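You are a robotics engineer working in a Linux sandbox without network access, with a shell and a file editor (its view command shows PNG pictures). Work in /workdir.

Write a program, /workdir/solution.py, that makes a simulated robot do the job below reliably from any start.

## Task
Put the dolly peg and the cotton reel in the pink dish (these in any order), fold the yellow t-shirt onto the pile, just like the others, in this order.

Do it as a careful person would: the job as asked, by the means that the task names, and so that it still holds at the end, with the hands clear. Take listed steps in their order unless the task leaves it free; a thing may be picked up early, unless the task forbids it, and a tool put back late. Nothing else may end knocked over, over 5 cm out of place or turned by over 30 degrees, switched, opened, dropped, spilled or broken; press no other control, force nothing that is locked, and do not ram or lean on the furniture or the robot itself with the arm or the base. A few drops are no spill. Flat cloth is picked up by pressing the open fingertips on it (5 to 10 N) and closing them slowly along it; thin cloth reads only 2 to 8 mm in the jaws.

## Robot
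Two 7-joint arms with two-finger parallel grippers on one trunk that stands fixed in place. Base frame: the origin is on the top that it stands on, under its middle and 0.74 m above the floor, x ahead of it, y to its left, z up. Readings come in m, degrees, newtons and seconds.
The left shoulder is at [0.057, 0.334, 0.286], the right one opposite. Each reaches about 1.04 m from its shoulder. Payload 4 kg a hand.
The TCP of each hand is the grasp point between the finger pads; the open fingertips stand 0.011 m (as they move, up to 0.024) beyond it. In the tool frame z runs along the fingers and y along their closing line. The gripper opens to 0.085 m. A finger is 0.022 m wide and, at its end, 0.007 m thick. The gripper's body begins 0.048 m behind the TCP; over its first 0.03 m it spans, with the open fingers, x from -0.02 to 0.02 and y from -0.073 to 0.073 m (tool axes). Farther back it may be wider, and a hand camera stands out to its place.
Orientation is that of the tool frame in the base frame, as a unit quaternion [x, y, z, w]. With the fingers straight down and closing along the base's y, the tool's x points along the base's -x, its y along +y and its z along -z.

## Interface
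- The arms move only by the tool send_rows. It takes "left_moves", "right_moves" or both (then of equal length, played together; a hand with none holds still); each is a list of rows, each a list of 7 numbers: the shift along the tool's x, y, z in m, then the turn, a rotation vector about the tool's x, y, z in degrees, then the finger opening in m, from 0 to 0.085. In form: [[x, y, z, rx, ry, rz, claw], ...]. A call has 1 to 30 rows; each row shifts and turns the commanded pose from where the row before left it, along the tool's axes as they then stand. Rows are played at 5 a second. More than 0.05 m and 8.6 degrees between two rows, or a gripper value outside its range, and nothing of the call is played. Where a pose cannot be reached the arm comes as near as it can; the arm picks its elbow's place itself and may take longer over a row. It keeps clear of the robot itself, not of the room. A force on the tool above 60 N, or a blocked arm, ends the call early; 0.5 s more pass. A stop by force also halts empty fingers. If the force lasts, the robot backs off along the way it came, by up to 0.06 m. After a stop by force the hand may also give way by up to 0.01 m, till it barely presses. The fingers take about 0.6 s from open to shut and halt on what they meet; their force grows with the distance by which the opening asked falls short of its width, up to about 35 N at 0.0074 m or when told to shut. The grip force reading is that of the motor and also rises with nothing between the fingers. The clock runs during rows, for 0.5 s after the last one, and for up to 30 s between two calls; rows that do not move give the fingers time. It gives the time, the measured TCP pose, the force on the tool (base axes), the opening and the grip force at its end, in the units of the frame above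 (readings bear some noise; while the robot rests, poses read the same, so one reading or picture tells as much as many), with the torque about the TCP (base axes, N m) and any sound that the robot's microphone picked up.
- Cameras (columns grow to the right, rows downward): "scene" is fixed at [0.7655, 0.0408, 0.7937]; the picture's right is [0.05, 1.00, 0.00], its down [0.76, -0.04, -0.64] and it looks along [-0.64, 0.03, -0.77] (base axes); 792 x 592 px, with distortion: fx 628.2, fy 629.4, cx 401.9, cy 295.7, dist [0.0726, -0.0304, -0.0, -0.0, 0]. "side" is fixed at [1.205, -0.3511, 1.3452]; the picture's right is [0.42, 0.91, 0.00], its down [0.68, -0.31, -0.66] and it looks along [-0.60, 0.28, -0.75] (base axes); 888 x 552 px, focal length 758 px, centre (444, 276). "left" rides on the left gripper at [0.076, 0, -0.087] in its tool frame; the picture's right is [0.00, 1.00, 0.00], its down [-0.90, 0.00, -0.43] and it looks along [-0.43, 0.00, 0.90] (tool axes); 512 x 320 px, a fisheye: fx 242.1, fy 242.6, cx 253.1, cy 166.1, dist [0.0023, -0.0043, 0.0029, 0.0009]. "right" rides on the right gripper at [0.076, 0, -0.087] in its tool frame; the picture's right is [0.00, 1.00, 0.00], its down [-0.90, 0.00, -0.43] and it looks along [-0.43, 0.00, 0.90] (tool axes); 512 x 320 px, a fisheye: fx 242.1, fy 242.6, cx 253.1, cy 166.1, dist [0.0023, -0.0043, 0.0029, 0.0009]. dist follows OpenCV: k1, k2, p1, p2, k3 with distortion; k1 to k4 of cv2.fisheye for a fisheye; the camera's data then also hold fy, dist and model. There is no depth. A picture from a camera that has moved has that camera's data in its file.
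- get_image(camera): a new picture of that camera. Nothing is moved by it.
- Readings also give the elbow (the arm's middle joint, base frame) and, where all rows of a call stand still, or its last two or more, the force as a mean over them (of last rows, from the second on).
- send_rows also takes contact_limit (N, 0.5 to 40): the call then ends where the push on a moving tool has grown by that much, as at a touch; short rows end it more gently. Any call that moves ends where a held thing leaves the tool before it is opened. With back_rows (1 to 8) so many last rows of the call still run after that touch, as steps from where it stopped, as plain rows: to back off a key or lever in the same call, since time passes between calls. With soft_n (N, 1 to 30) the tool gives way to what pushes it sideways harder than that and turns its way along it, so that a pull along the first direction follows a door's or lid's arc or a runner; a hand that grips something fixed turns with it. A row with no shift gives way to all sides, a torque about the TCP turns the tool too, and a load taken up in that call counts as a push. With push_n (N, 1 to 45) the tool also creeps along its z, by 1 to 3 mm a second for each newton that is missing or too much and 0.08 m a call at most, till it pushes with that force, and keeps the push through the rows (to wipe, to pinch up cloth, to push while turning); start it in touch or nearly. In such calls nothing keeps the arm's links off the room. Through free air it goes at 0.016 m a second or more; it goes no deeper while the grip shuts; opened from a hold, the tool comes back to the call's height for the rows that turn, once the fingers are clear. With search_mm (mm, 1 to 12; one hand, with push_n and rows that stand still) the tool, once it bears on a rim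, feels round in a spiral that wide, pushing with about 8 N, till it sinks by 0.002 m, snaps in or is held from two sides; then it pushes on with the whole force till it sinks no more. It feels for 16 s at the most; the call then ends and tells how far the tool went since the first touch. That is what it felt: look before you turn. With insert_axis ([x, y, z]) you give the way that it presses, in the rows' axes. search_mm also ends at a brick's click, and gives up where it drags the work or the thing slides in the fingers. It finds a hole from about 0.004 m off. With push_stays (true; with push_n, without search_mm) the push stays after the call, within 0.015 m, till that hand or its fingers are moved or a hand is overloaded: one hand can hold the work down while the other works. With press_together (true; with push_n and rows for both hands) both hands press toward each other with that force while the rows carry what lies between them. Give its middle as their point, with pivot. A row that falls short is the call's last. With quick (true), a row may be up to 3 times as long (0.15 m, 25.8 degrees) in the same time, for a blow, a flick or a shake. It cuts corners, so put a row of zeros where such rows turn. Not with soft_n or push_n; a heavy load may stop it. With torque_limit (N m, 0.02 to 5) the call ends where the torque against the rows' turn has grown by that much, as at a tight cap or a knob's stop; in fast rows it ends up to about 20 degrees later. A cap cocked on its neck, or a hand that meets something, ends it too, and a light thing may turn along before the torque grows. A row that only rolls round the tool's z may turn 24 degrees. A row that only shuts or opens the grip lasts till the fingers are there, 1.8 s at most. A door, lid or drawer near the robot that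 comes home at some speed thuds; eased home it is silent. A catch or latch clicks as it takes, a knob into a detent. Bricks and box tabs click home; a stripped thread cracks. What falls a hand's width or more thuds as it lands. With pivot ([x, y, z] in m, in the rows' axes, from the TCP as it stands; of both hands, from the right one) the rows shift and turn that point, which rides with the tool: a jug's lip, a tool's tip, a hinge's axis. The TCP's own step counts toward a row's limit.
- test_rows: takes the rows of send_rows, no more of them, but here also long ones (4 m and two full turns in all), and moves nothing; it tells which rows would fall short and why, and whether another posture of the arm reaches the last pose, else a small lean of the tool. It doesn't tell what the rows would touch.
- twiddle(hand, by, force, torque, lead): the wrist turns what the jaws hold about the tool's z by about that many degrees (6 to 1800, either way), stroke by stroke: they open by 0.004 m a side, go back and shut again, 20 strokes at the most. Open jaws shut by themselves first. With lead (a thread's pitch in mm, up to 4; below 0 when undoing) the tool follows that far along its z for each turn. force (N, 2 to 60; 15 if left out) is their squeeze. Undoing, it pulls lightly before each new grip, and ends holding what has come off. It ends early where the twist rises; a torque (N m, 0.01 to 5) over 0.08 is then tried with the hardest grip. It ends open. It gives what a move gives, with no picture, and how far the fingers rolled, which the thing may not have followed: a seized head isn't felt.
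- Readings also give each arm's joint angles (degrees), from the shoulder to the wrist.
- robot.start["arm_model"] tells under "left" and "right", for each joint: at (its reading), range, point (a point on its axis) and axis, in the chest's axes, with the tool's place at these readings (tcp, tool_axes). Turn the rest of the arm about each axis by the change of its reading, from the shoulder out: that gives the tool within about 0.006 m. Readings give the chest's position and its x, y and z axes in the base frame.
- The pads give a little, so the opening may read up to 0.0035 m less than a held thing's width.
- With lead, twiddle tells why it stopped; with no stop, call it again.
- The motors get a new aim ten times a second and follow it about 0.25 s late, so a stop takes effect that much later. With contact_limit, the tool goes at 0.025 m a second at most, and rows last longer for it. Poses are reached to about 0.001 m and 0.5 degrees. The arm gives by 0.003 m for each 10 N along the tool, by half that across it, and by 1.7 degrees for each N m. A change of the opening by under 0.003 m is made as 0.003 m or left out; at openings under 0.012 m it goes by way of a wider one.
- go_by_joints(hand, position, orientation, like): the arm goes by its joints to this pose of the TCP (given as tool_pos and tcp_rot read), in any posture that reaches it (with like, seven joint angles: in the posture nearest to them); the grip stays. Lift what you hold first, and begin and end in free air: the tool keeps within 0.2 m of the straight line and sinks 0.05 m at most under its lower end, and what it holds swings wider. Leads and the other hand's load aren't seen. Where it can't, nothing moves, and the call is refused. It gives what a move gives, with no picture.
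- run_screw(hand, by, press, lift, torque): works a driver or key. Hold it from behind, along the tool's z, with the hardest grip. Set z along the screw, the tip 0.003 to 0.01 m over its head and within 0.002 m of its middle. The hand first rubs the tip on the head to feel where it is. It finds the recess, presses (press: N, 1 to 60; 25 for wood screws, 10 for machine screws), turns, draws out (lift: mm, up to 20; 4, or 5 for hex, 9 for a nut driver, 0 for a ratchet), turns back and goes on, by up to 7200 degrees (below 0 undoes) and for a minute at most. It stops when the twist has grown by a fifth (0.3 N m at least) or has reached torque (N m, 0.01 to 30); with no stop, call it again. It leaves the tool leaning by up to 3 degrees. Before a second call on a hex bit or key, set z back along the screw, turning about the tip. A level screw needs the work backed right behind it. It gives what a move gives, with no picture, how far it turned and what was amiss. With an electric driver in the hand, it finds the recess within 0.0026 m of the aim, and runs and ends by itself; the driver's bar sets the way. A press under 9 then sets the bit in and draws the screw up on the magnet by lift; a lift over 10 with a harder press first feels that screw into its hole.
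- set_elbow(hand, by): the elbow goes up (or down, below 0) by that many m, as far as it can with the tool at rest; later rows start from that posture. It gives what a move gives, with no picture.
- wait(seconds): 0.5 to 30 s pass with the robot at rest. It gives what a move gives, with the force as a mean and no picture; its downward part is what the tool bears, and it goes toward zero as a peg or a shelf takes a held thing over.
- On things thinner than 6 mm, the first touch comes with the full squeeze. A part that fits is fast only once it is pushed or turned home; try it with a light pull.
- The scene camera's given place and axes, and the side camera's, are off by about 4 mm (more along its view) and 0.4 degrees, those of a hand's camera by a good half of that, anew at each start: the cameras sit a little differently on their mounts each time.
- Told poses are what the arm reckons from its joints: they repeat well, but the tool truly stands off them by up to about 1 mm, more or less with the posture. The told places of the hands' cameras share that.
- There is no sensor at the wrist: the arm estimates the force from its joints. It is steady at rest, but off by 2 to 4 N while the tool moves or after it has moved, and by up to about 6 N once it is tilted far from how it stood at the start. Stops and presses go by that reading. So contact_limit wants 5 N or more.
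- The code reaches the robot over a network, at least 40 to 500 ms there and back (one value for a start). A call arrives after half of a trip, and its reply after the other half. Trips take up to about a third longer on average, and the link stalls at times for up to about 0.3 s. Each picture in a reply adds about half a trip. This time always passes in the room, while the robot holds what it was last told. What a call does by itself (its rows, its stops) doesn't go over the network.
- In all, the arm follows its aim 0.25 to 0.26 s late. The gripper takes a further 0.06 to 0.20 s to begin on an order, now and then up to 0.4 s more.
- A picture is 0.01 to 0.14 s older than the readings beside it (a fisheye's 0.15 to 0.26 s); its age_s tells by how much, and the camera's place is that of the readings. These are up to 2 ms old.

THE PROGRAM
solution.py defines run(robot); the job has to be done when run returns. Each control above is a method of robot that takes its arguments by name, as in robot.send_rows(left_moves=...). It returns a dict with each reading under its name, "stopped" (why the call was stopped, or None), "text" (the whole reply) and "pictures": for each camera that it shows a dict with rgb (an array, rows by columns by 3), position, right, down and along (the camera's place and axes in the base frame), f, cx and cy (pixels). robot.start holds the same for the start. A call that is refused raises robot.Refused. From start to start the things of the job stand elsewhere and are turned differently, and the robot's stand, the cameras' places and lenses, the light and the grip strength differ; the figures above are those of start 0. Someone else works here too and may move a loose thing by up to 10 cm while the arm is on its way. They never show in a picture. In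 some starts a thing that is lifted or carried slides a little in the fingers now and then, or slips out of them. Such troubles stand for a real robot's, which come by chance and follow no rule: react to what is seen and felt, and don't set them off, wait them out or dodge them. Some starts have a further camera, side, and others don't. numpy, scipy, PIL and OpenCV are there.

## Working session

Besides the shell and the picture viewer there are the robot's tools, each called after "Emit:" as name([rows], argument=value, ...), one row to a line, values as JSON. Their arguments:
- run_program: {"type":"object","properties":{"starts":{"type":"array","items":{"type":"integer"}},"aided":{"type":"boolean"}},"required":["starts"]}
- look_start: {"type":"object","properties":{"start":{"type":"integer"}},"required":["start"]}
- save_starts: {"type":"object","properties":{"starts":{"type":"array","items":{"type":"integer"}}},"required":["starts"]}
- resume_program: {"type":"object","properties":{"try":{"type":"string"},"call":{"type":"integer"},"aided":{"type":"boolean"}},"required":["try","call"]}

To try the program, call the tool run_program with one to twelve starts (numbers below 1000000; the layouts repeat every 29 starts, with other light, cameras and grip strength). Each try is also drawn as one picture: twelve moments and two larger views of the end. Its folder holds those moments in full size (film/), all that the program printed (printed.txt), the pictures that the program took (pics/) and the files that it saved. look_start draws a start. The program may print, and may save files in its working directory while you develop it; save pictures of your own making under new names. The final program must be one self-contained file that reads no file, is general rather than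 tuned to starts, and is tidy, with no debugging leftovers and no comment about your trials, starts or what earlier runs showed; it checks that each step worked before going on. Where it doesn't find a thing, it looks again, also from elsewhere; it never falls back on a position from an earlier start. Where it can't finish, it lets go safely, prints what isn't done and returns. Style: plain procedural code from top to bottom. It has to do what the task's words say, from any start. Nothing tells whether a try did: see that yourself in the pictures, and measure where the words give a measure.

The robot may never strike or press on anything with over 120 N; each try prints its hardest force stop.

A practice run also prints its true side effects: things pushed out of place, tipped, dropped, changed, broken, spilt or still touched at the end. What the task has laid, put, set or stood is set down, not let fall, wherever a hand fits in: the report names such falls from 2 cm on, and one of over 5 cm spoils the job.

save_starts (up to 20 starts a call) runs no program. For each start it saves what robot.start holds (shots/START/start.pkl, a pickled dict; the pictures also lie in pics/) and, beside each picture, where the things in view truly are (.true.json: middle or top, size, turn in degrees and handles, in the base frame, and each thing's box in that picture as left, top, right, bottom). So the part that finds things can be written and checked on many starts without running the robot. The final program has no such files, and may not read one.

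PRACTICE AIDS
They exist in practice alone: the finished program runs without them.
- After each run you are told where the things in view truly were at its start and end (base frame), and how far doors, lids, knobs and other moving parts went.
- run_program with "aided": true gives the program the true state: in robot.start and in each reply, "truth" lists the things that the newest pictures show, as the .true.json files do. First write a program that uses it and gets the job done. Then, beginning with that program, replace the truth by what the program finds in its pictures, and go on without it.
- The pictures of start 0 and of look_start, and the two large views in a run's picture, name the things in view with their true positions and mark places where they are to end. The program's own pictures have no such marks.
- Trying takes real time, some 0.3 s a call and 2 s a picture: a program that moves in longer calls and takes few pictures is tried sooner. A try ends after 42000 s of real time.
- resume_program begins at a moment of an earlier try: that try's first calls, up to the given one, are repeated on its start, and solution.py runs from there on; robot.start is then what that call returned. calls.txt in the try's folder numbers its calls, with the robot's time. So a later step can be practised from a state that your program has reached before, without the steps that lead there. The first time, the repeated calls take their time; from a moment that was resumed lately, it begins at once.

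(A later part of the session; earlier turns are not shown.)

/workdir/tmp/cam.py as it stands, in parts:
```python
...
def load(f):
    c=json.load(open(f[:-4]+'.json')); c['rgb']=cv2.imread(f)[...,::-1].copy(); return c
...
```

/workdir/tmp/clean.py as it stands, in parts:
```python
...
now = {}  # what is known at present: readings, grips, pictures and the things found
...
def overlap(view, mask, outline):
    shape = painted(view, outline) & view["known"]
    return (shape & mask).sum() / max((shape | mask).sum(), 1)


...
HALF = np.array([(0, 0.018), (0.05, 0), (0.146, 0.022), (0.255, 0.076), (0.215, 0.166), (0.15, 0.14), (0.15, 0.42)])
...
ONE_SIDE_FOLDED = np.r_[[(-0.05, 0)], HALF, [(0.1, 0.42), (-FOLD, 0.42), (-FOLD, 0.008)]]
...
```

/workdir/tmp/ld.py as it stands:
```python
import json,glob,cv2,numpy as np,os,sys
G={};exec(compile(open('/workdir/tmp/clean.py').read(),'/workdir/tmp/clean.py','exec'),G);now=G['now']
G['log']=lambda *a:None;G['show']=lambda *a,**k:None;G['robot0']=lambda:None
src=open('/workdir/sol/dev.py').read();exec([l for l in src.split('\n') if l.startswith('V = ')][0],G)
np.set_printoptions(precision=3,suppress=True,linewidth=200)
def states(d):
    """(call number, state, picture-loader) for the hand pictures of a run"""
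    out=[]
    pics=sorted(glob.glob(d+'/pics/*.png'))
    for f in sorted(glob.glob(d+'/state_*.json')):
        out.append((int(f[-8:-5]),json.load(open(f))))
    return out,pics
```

```bash
cd /workdir/tmp; cat > cl.py <<'E'
from ld import *
import pickle
globals().update({k:G[k] for k in 'place local match painted overlap corner_of ONE_SIDE_FOLDED HALF'.split()})
rows=[];last=None
for b in ('012','013'):
  for d in pickle.load(open(f'data{b}.pkl','rb')):
    if 'look_over/fold_sides' not in d['who']: continue
    P=np.array(d['truth']['own_corners'])[:,:2]
    if last is not None and abs(P-last).max()<.04: continue
    last=P;view,mask=d['view'],d['mask'];now['table']=d['table'];now['hands']=('left','right')
    for near in (1,-1):
        got=[]
        G['show']=lambda r,tag,v,m,o,s,cam:got.append((tag,o,s))
        G['find_side'](view,mask,near)
        if not got: continue
        tag,o,s=got[0];fit,cov,dist=map(float,tag.split()[2:])
        e=min((max(np.linalg.norm(s[0]-P[t])-.02,np.linalg.norm(s[1]-P[h])),np.linalg.norm(s[0]-P[t]),np.linalg.norm(s[1]-P[h])) for t,h in((3,0),(2,1)))
        rows.append((fit,cov,dist,overlap(view,mask,o),mask.sum()*4e-6,e[1],e[2],d['run'],d['n'],near))
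rows.sort(reverse=True)
for r in rows:
    if r[0]>.5 or max(r[5]-.02,r[6])<.06: print('fit %.2f cov %.2f dist %.3f whole %.2f area %.3f  err %.2f %.2f %s/%d %d'%r,'GOOD' if max(r[5]-.02,r[6])<.06 else '')
E
python cl.py | sed 's/_start/\//' | cut -c1-100
```

```text
fit 0.80 cov 0.03 dist 0.312 whole 0.84 area 0.099  err 0.01 0.02 012/10/124 1 GOOD
fit 0.78 cov 0.13 dist 0.294 whole 0.62 area 0.091  err 0.02 0.02 013/1/198 -1 GOOD
fit 0.76 cov 0.05 dist 0.258 whole 0.68 area 0.078  err 0.02 0.03 013/6/163 1 GOOD
fit 0.75 cov 0.09 dist 0.330 whole 0.84 area 0.100  err 0.01 0.02 012/10/112 1 GOOD
fit 0.75 cov 0.09 dist 0.309 whole 0.72 area 0.094  err 0.02 0.01 013/2/103 -1 GOOD
fit 0.73 cov 0.07 dist 0.324 whole 0.81 area 0.090  err 0.02 0.02 012/2/140 -1 GOOD
fit 0.73 cov 0.02 dist 0.300 whole 0.68 area 0.083  err 0.02 0.02 013/4/174 -1 GOOD
fit 0.72 cov 0.26 dist 0.268 whole 0.60 area 0.073  err 0.02 0.03 012/13/116 1 GOOD
fit 0.72 cov 0.08 dist 0.332 whole 0.88 area 0.102  err 0.03 0.01 013/2/118 -1 GOOD
fit 0.72 cov 0.08 dist 0.326 whole 0.86 area 0.097  err 0.03 0.02 013/4/189 -1 GOOD
fit 0.71 cov 0.21 dist 0.311 whole 0.68 area 0.098  err 0.02 0.04 013/0/110 -1 GOOD
fit 0.71 cov 0.18 dist 0.308 whole 0.63 area 0.091  err 0.01 0.01 013/5/199 1 GOOD
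fit 0.71 cov 0.17 dist 0.291 whole 0.73 area 0.094  err 0.01 0.01 012/2/96 -1 GOOD
fit 0.71 cov 0.16 dist 0.296 whole 0.88 area 0.104  err 0.01 0.02 013/5/236 1 GOOD
fit 0.71 cov 0.13 dist 0.327 whole 0.85 area 0.096  err 0.04 0.02 012/13/130 1 GOOD
fit 0.71 cov 0.11 dist 0.295 whole 0.68 area 0.086  err 0.02 0.01 012/10/100 1 GOOD
fit 0.71 cov 0.07 dist 0.282 whole 0.60 area 0.090  err 0.02 0.03 013/1/111 -1 GOOD
fit 0.71 cov 0.05 dist 0.300 whole 0.59 area 0.088  err 0.02 0.01 012/7/119 1 GOOD
fit 0.70 cov 0.38 dist 0.247 whole 0.73 area 0.091  err 0.02 0.02 013/5/217 1 GOOD
fit 0.70 cov 0.33 dist 0.290 whole 0.56 area 0.067  err 0.30 0.31 012/22/89 1 
fit 0.68 cov 0.53 dist 0.282 whole 0.43 area 0.052  err 0.02 0.04 013/6/146 1 GOOD
fit 0.68 cov 0.08 dist 0.291 whole 0.74 area 0.096  err 0.02 0.01 012/1/104 1 GOOD
fit 0.67 cov 0.07 dist 0.294 whole 0.84 area 0.100  err 0.05 0.01 012/1/156 1 GOOD
fit 0.67 cov 0.06 dist 0.309 whole 0.66 area 0.099  err 0.02 0.01 012/0/120 1 GOOD
fit 0.66 cov 0.08 dist 0.312 whole 0.65 area 0.092  err 0.01 0.01 013/4/102 1 GOOD
fit 0.66 cov 0.06 dist 0.331 whole 0.88 area 0.102  err 0.05 0.02 012/7/133 1 GOOD
fit 0.65 cov 0.07 dist 0.333 whole 0.89 area 0.103  err 0.05 0.02 012/0/134 1 GOOD
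fit 0.65 cov 0.06 dist 0.275 whole 0.50 area 0.054  err 0.03 0.02 013/13/193 1 GOOD
fit 0.64 cov 0.80 dist 0.304 whole 0.56 area 0.082  err 0.01 0.01 012/5/113 1 GOOD
fit 0.64 cov 0.13 dist 0.305 whole 0.66 area 0.096  err 0.03 0.02 012/3/211 1 GOOD
fit 0.64 cov 0.11 dist 0.279 whole 0.73 area 0.086  err 0.05 0.05 013/3/261 -1 GOOD
fit 0.64 cov 0.08 dist 0.313 whole 0.85 area 0.103  err 0.01 0.02 012/10/138 1 GOOD
fit 0.64 cov 0.05 dist 0.277 whole 0.58 area 0.068  err 0.02 0.02 012/1/142 1 GOOD
fit 0.64 cov 0.01 dist 0.313 whole 0.56 area 0.063  err 0.02 0.02 012/5/141 1 GOOD
fit 0.63 cov 0.21 dist 0.289 whole 0.63 area 0.075  err 0.02 0.10 012/3/225 1 
fit 0.62 cov 0.90 dist 0.280 whole 0.58 area 0.094  err 0.01 0.02 013/11/125 1 GOOD
fit 0.62 cov 0.10 dist 0.276 whole 0.83 area 0.099  err 0.05 0.02 012/1/118 1 GOOD
fit 0.61 cov 0.00 dist 0.260 whole 0.65 area 0.071  err 0.03 0.02 012/22/103 -1 GOOD
fit 0.60 cov 0.29 dist 0.219 whole 0.72 area 0.084  err 0.04 0.01 012/5/127 1 GOOD
fit 0.60 cov 0.00 dist 0.335 whole 0.89 area 0.113  err 0.04 0.01 012/5/157 1 GOOD
fit 0.59 cov 0.08 dist 0.260 whole 0.65 area 0.076  err 0.03 0.02 012/9/103 1 GOOD
fit 0.58 cov 0.99 dist 0.212 whole 0.47 area 0.080  err 0.02 0.04 013/1/237 1 GOOD
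fit 0.58 cov 0.74 dist 0.293 whole 0.56 area 0.074  err 0.29 0.30 012/12/118 1 
fit 0.58 cov 0.30 dist 0.215 whole 0.37 area 0.043  err 0.23 0.23 012/10/84 1 
fit 0.58 cov 0.06 dist 0.256 whole 0.59 area 0.069  err 0.04 0.02 012/9/146 1 GOOD
fit 0.58 cov 0.03 dist 0.263 whole 0.65 area 0.077  err 0.02 0.02 012/6/115 1 GOOD
fit 0.57 cov 0.10 dist 0.257 whole 0.63 area 0.073  err 0.03 0.02 012/6/101 1 GOOD
fit 0.57 cov 0.06 dist 0.333 whole 0.86 area 0.114  err 0.04 0.01 012/2/152 -1 GOOD
fit 0.56 cov 0.15 dist 0.275 whole 0.68 area 0.080  err 0.02 0.02 012/9/132 1 GOOD
fit 0.56 cov 0.13 dist 0.268 whole 0.64 area 0.087  err 0.04 0.03 013/3/124 -1 GOOD
fit 0.55 cov 1.00 dist 0.310 whole 0.55 area 0.083  err 0.32 0.32 012/3/177 1 
fit 0.55 cov 0.89 dist 0.272 whole 0.42 area 0.052  err 0.24 0.29 013/6/146 -1 
fit 0.55 cov 0.81 dist 0.244 whole 0.48 area 0.065  err 0.21 0.02 013/5/149 1 
fit 0.55 cov 0.79 dist 0.312 whole 0.73 area 0.099  err 0.32 0.31 012/10/124 -1 
fit 0.55 cov 0.74 dist 0.320 whole 0.74 area 0.101  err 0.32 0.33 012/22/137 -1 
fit 0.55 cov 0.35 dist 0.309 whole 0.61 area 0.070  err 0.02 0.01 013/10/176 1 GOOD
fit 0.55 cov 0.03 dist 0.214 whole 0.93 area 0.080  err 0.04 0.10 012/6/146 1 
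fit 0.55 cov 0.00 dist 0.301 whole 0.75 area 0.101  err 0.04 0.02 012/22/137 1 GOOD
fit 0.54 cov 1.00 dist 0.303 whole 0.55 area 0.085  err 0.32 0.31 012/7/99 1 
fit 0.54 cov 0.90 dist 0.286 whole 0.61 area 0.110  err 0.30 0.30 013/22/187 -1 
fit 0.54 cov 0.82 dist 0.311 whole 0.63 area 0.110  err 0.30 0.33 013/22/187 1 
fit 0.54 cov 0.53 dist 0.327 whole 0.71 area 0.096  err 0.33 0.35 012/13/130 -1 
fit 0.54 cov 0.08 dist 0.298 whole 0.61 area 0.069  err 0.03 0.02 013/13/119 -1 GOOD
fit 0.54 cov 0.00 dist 0.269 whole 0.76 area 0.082  err 0.02 0.02 012/1/128 1 GOOD
fit 0.54 cov 0.00 dist 0.247 whole 0.61 area 0.065  err 0.18 0.28 013/5/149 -1 
fit 0.54 cov 0.00 dist 0.216 whole 0.54 area 0.067  err 0.02 0.01 012/13/98 -1 GOOD
fit 0.53 cov 1.00 dist 0.288 whole 0.53 area 0.081  err 0.30 0.30 012/6/87 1 
fit 0.53 cov 1.00 dist 0.275 whole 0.38 area 0.056  err 0.28 0.28 012/3/191 1 
fit 0.53 cov 0.93 dist 0.237 whole 0.62 area 0.087  err 0.02 0.02 013/6/180 1 GOOD
fit 0.53 cov 0.92 dist 0.280 whole 0.63 area 0.104  err 0.29 0.30 012/22/123 -1 
fit 0.53 cov 0.73 dist 0.339 whole 0.80 area 0.114  err 0.32 0.35 012/2/152 1 
fit 0.53 cov 0.44 dist 0.289 whole 0.60 area 0.080  err 0.30 0.30 012/13/84 1 
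fit 0.53 cov 0.05 dist 0.304 whole 0.58 area 0.085  err 0.32 0.32 012/0/100 1 
fit 0.52 cov 1.00 dist 0.301 whole 0.51 area 0.076  err 0.32 0.31 012/9/89 1 
fit 0.52 cov 1.00 dist 0.279 whole 0.49 area 0.079  err 0.02 0.06 013/22/112 -1 GOOD
fit 0.52 cov 1.00 dist 0.241 whole 0.52 area 0.074  err 0.25 0.29 013/6/110 1 
fit 0.52 cov 1.00 dist 0.230 whole 0.62 area 0.084  err 0.20 0.23 013/10/141 -1 
fit 0.52 cov 0.99 dist 0.277 whole 0.63 area 0.104  err 0.23 0.29 012/22/123 1 
fit 0.52 cov 0.95 dist 0.238 whole 0.59 area 0.085  err 0.32 0.02 012/0/100 -1 
fit 0.52 cov 0.75 dist 0.331 whole 0.72 area 0.102  err 0.34 0.34 012/7/133 -1 
fit 0.52 cov 0.63 dist 0.241 whole 0.40 area 0.048  err 0.23 0.26 012/12/143 1 
fit 0.52 cov 0.52 dist 0.237 whole 0.65 area 0.087  err 0.25 0.25 013/6/180 -1 
fit 0.51 cov 1.00 dist 0.323 whole 0.50 area 0.078  err 0.34 0.34 013/13/156 1 
fit 0.51 cov 1.00 dist 0.282 whole 0.63 area 0.104  err 0.27 0.30 013/4/119 1 
fit 0.51 cov 0.74 dist 0.313 whole 0.74 area 0.103  err 0.32 0.33 012/10/138 -1 
fit 0.51 cov 0.73 dist 0.369 whole 0.76 area 0.109  err 0.29 0.39 012/2/127 1 
fit 0.51 cov 0.73 dist 0.324 whole 0.74 area 0.090  err 0.34 0.34 012/2/140 1 
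fit 0.51 cov 0.70 dist 0.332 whole 0.77 area 0.102  err 0.35 0.34 013/2/118 1 
fit 0.51 cov 0.68 dist 0.333 whole 0.73 area 0.103  err 0.34 0.34 012/0/134 -1 
fit 0.51 cov 0.48 dist 0.275 whole 0.60 area 0.080  err 0.28 0.29 012/9/132 -1 
fit 0.51 cov 0.34 dist 0.306 whole 0.58 area 0.069  err 0.33 0.31 013/13/119 1 
fit 0.51 cov 0.33 dist 0.252 whole 0.57 area 0.073  err 0.24 0.27 012/6/101 -1 
fit 0.51 cov 0.14 dist 0.225 whole 0.48 area 0.070  err 0.09 0.02 013/2/230 1 
fit 0.51 cov 0.10 dist 0.290 whole 0.67 area 0.086  err 0.33 0.29 013/3/261 1 
fit 0.51 cov 0.06 dist 0.205 whole 0.52 area 0.067  err 0.20 0.22 012/13/98 1 
fit 0.49 cov 0.84 dist 0.208 whole 0.36 area 0.042  err 0.00 0.01 013/10/106 1 GOOD
```

```bash
cd /workdir/sol; wc -l *.py; cat 1_motion.py
```

```text
  273 1_motion.py
  166 2_sight.py
  350 3_things.py
  458 4_cloth.py
   58 9_run.py
   81 dev.py
    4 variants.py
 1390 total
"""Put the dolly peg and the cotton reel in the dish, then fold the t-shirt onto the pile.

A hand's pose is [x, y, z, heading, lean x, lean y]: the place of the shut fingertips, the
direction of the hand's camera (the jaws close across it) and how the fingers lean from
straight down, in radians. A flat thing's frame is (origin, angle of its second axis).
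"""
import cv2
import numpy as np
from scipy.spatial.transform import Rotation

HANDS = ("left", "right")
OTHER = {"left": "right", "right": "left"}
SIDE = {"left": 1.0, "right": -1.0}
SHOULDER = {"left": np.array([0.06, 0.334, 0.286]), "right": np.array([0.06, -0.334, 0.286])}
TRUNK = np.array([-0.03, 0.0])
UPPER_ARM, FOREARM, HAND, TIP = 0.4208, 0.3143, 0.334, 0.024

# Balls that stand for a hand: place in the tool frame from the fingertips, and radius.
HAND_BALLS = np.array([
    [0, 0, -0.02, 0.02], [0, 0.035, -0.08, 0.03], [0, -0.035, -0.08, 0.03],
    [0, 0, -0.14, 0.045], [0, 0, -0.2, 0.045], [0, 0, -0.27, 0.048], [0, 0, -HAND, 0.052],
    [0.076, 0, -0.115, 0.022], [0.055, 0.02, -0.2, 0.033], [0.055, -0.02, -0.2, 0.033]])
RADII = np.r_[HAND_BALLS[:, 3], [0.046] * 4, [0.056], [0.046] * 4, [0.056], [0.047] * 4]
PITCHES = np.radians(np.arange(-52, 53, 4))

now = {}  # what is known at present: readings, grips, pictures and the things found


# ---------------------------------------------------------------- geometry

def unit(angle):
    return np.array([np.cos(angle), np.sin(angle)])


def bearing(vector):
    return np.arctan2(vector[1], vector[0])


def wrap(angle, period=2 * np.pi):
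    return (angle + period / 2) % period - period / 2


def place(frame, points):
    """Base coordinates of points given across and along a flat thing."""
    origin, angle = frame
    return origin + np.asarray(points) @ np.array([unit(angle - np.pi / 2), unit(angle)])


def local(frame, points):
    origin, angle = frame
    return (np.asarray(points) - origin) @ np.array([unit(angle - np.pi / 2), unit(angle)]).T


def rectangle(size):
    return np.array([[1, 1], [1, -1], [-1, -1], [-1, 1]]) * np.array(size) / 2


def gap_to(frame, size, points):
    """How far points lie outside a rectangle (below zero inside it)."""
    out = np.abs(local(frame, points)) - np.array(size) / 2
    return np.linalg.norm(np.maximum(out, 0), axis=-1) + np.minimum(out.max(axis=-1), 0)


# ---------------------------------------------------------------- the arms

def rotation(poses):
    poses = np.atleast_2d(poses)
    zero = np.zeros(len(poses))
    lean = Rotation.from_rotvec(np.c_[poses[:, 5], -poses[:, 4], zero])
    return lean * Rotation.from_quat(np.c_[np.cos(poses[:, 3] / 2), np.sin(poses[:, 3] / 2), zero, zero])


def note(reply):
    """Keep the readings of a reply, with each hand's pose in this program's terms."""
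    now["reply"] = reply
    for hand in HANDS:
        turn = Rotation.from_quat(reply[hand + "_tcp_rot"])
        axis = turn.apply([0, 0, 1])
        tip = np.array(reply[hand + "_tool_pos"]) + TIP * axis
        lean = np.arccos(np.clip(-axis[2], -1, 1)) * unit(bearing(axis))
        camera = (Rotation.from_rotvec([-lean[1], lean[0], 0]) * turn).apply([1, 0, 0])
        outward = bearing(tip - HAND * axis - SHOULDER[hand])
        now[hand] = np.r_[tip, outward + wrap(bearing(camera) - outward), lean]
    return reply


def skeleton(hand, poses):
    """Centres of the balls that stand for an arm with its elbow up, for each pose."""
    poses = np.atleast_2d(poses)
    axes = rotation(poses).as_matrix()
    balls = poses[:, None, :3] + np.einsum("nij,kj->nki", axes, HAND_BALLS[:, :3])
    shoulder, wrist = SHOULDER[hand], balls[:, 6]
    span = wrist - shoulder
    flat, far = np.linalg.norm(span[:, :2], axis=1) + 1e-9, np.linalg.norm(span, axis=1)
    opening = (UPPER_ARM ** 2 + far ** 2 - FOREARM ** 2) / (2 * UPPER_ARM * far)
    rise = np.arctan2(span[:, 2], flat) + np.arccos(np.clip(opening, -1, 1))
    elbow = shoulder + UPPER_ARM * np.c_[span[:, :2] * (np.cos(rise) / flat)[:, None], np.sin(rise)]
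    share = np.arange(1, 6)[None, :, None] / 5
    column = shoulder * np.c_[np.ones((4, 2)), [0.75, 0.5, 0.25, 0.05]]
    return np.concatenate([balls, wrist[:, None] + (elbow - wrist)[:, None] * share,
                           elbow[:, None] + (shoulder - elbow)[:, None] * share,
                           np.broadcast_to(column, (len(poses), 4, 3))], axis=1)


def strain(hand, poses, other_pose=None):
    """Cost of poses for nearing a joint limit, the robot, the table or a wall; 1 is tight."""
    poses = np.atleast_2d(poses)
    balls = skeleton(hand, poses)
    wrist, elbow = balls[:, 6], balls[:, 14]
    span = wrist - SHOULDER[hand]
    far = np.linalg.norm(span, axis=1)
    forearm, (camera, _, fingers) = (wrist - elbow) / FOREARM, rotation(poses).as_matrix().transpose(2, 0, 1)
    bend = np.arccos(np.clip(np.sum(forearm * fingers, axis=1), -1, 1))
    outward = np.arctan2(span[:, 1], span[:, 0])
    droop = np.sum(np.cross(forearm, fingers)[:, :2] * unit(outward + np.pi / 2).T, axis=1)
    twist = np.arctan2(np.sum(np.cross(camera, forearm) * fingers, axis=1), np.sum(camera * forearm, axis=1))
    roll = poses[:, 3] - outward
    roll += wrap(twist - roll) * np.clip(droop / 0.3, 0, 1)
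    excess = [(far - 0.70) / 0.022, (0.29 - far) / 0.025, (bend - 1.85) / 0.14, (0.25 - droop) / 0.4,
              (0.16 - np.linalg.norm(span[:, :2], axis=1)) / 0.06, (np.abs(roll) - 2.5) / 0.4]
    cost = sum(np.maximum(term, 0) ** 2 for term in excess)

    def crowding(gaps, wanted):
        return np.maximum(1 - gaps.reshape(len(poses), -1).min(axis=1) / wanted, 0) ** 2

    def between(mine, fixed, radii):
        squares = (mine ** 2).sum(-1)[..., None] + (fixed ** 2).sum(-1) - 2 * mine @ fixed.T
        return np.sqrt(np.maximum(squares, 0)) - RADII[:mine.shape[1], None] - radii

    moving, radii = balls[:, :19], RADII[:19]
    others = skeleton(OTHER[hand], now[OTHER[hand]] if other_pose is None else other_pose)[0]
    cost += 3 * crowding(between(moving, others, RADII), 0.05)
    cost += 3 * crowding(between(balls[:, :10], balls[0, 19:], RADII[19:]), 0.035)
    cost += 3 * crowding(np.linalg.norm(moving[..., :2] - TRUNK, axis=2) - radii - 0.035, 0.04)
    cost += 3 * crowding(moving[:, 1:, 2] - radii[1:], 0.025)
    low, high = now["room"]
    inside = np.minimum(moving[..., :2] - low, high - moving[..., :2]).min(axis=2)
    return cost + 3 * crowding(inside - radii, 0.03)


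def easiest(hand, poses, other_pose=None, extra=0.0):
    """The least strained of some poses, upright ones first, and its cost."""
    poses = np.asarray(poses)
    cost = strain(hand, poses, other_pose) + 0.6 * (poses[:, 4:] ** 2).sum(axis=1) + extra
    return poses[np.argmin(cost)].copy(), cost.min()


def level_poses(point, headings, pitches=PITCHES):
    """Poses at a point that keep both fingertips equally high, either way round."""
    return np.array([[*point, heading, *(pitch * unit(heading))]
                     for given in headings for heading in wrap(given, np.pi) + np.pi * np.array([-1, 0, 1])
                     for pitch in pitches])


def relax(hand, pose, before, other_pose):
    """The pose with the lean, not far from the one before, that eases the arm most."""
    steps = np.radians([-27, -19, -12, -7, -3, 0, 3, 7, 12, 19, 27])
    change = np.stack(np.meshgrid(steps, steps), axis=-1).reshape(-1, 2)
    poses = np.c_[np.tile(pose[:4], (len(change), 1)), before[4:6] + change]
    return easiest(hand, poses, other_pose, 0.6 * (change ** 2).sum(axis=1))[0]


def plan(ways, start=None):
    """Poses and openings, close together, along the hands' ways.

    A way is a list of (target, opening). A target is [x, y, z], with a heading, or with a
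    heading and a lean; None keeps the pose or the opening.
    """
    last = {hand: np.r_[(start or now)[hand], now["grip"][hand]] for hand in HANDS}
    track = [dict(last)]
    for leg in zip(*ways.values()):
        begin, goal, given = dict(last), {}, {}
        for hand, (target, opening) in zip(ways, leg):
            target = last[hand][:6] if target is None else np.asarray(target, float)
            goal[hand] = np.r_[target, last[hand][len(target):6], last[hand][6] if opening is None else opening]
            given[hand] = len(target) == 6
        parts = max(max(np.linalg.norm(goal[hand][:3] - begin[hand][:3]) / 0.08,
                        abs(goal[hand][3] - begin[hand][3]) / 0.5, 1) for hand in ways)
        for share in np.linspace(0, 1, int(np.ceil(parts)) + 1)[1:]:
            ahead = {hand: begin[hand] + share * (goal[hand] - begin[hand]) for hand in ways}
            for hand in ways:
                pose = ahead[hand][:6]
                if not given[hand]:
                    pose = relax(hand, pose, last[hand], last[OTHER[hand]][:6])
                elif share < 1 and strain(hand, pose, last[OTHER[hand]][:6])[0] > 0.6:
                    pose = relax(hand, pose, pose, last[OTHER[hand]][:6])
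                last[hand] = np.r_[pose, goal[hand][6]]
            track.append(dict(last))
    return {hand: np.array([step[hand] for step in track]) for hand in ways}


def in_rows(tracks, pace):
    """The tracks in steps that fit a row, and the rows for these steps."""
    rows_needed = 0
    for track in tracks.values():
        turns = rotation(track)
        tcp = track[:, :3] - TIP * turns.apply([0, 0, 1])
        rows_needed = np.maximum(rows_needed, np.maximum(
            np.linalg.norm(np.diff(tcp, axis=0), axis=1) / pace, (turns[:-1].inv() * turns[1:]).magnitude() / 0.135))
    clock = np.r_[0, np.cumsum(rows_needed + 1e-3)]
    ticks = np.linspace(0, clock[-1], int(np.ceil(clock[-1])) + 1)
    steps, rows = {}, {}
    for hand, track in tracks.items():
        poses = np.array([np.interp(ticks, clock, column) for column in track[:, :6].T]).T
        steps[hand] = np.c_[poses, track[np.minimum(np.searchsorted(clock, ticks), len(track) - 1), 6]]
        turns = rotation(poses)
        shifts = turns[:-1].inv().apply(np.diff(poses[:, :3] - TIP * turns.apply([0, 0, 1]), axis=0))
        rows[hand] = np.c_[shifts, np.degrees((turns[:-1].inv() * turns[1:]).as_rotvec()), steps[hand][1:, 6]]
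    return steps, rows


def move(robot, ways, pace=0.045, **options):
    """Play the ways of one or both hands, passing over steps out of reach; true if they got to their ends."""
    tracks = plan(ways)
    for _ in range(8):
        steps, rows = in_rows(tracks, pace)
        reply = note(robot.send_rows(**{hand + "_moves": rows[hand][:30].tolist() for hand in ways}, **options))
        misses = sum(np.linalg.norm((steps[hand][1:31, :6] - now[hand]) * [1, 1, 1, 0.05, 0.05, 0.05], axis=1)
                     for hand in ways)
        short = misses[-1] > 0.012 * len(ways)
        reached = 1 + np.argmin(misses) if short else len(misses)
        for hand in ways:
            now["grip"][hand] = steps[hand][reached, 6]
        last = len(steps[hand]) - 1
        if reply["stopped"] or reached == last:
            return not reply["stopped"] and not short
        tracks = {hand: np.vstack([np.r_[now[hand], now["grip"][hand]], steps[hand][min(reached + 1 + 3 * short, last):]])
                  for hand in ways}
    return False


def set_grip(robot, openings, **options):
    """Stand still and take each hand through its list of openings."""
    rows = {hand + "_moves": [[0, 0, 0, 0, 0, 0, float(width)] for width in widths]
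            for hand, widths in openings.items()}
    for hand, widths in openings.items():
        now["grip"][hand] = widths[-1]
    return not note(robot.send_rows(**rows, **options))["stopped"]


def width_in(hand):
    return now["reply"][hand + "_opening"]


def raised(pose, by):
    return np.asarray(pose, float) + np.r_[0, 0, by, np.zeros(len(pose) - 3)]


def at_height(pose, height):
    return raised(pose, height - pose[2])


def rest_pose(hand):
    return np.array([0.46, SIDE[hand] * 0.26, 0.36, 0.0, 0.0, 0.0])


def stand_up(robot, hand, pose):
    """Bring a free hand to a pose high over the table, with the elbow up and the wrist unwound."""
    outward = bearing(skeleton(hand, pose)[0, 6] - SHOULDER[hand])
    swing, roll = -SIDE[hand] * np.degrees([outward, pose[3] - outward])
    try:
        note(robot.go_by_joints(hand=hand, position=(pose[:3] - TIP * rotation(pose).apply([0, 0, 1])[0]).tolist(),
                                orientation=rotation(pose).as_quat()[0].tolist(), like=[swing, 10, 0, 95, 0, 75, roll]))
    except robot.Refused:
        move(robot, {hand: [(pose, None)]})


def unwind(robot):
    """Set right each raised arm whose elbow has sunk to the side or whose wrist has rolled over."""
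    for hand in HANDS:
        angles = now["reply"][hand + "_joint angles"]
        if now[hand][2] > 0.17 and (abs(angles[2]) > 25 or abs(angles[4]) > 90 or angles[5] < 0):
            stand_up(robot, hand, now[hand])
```

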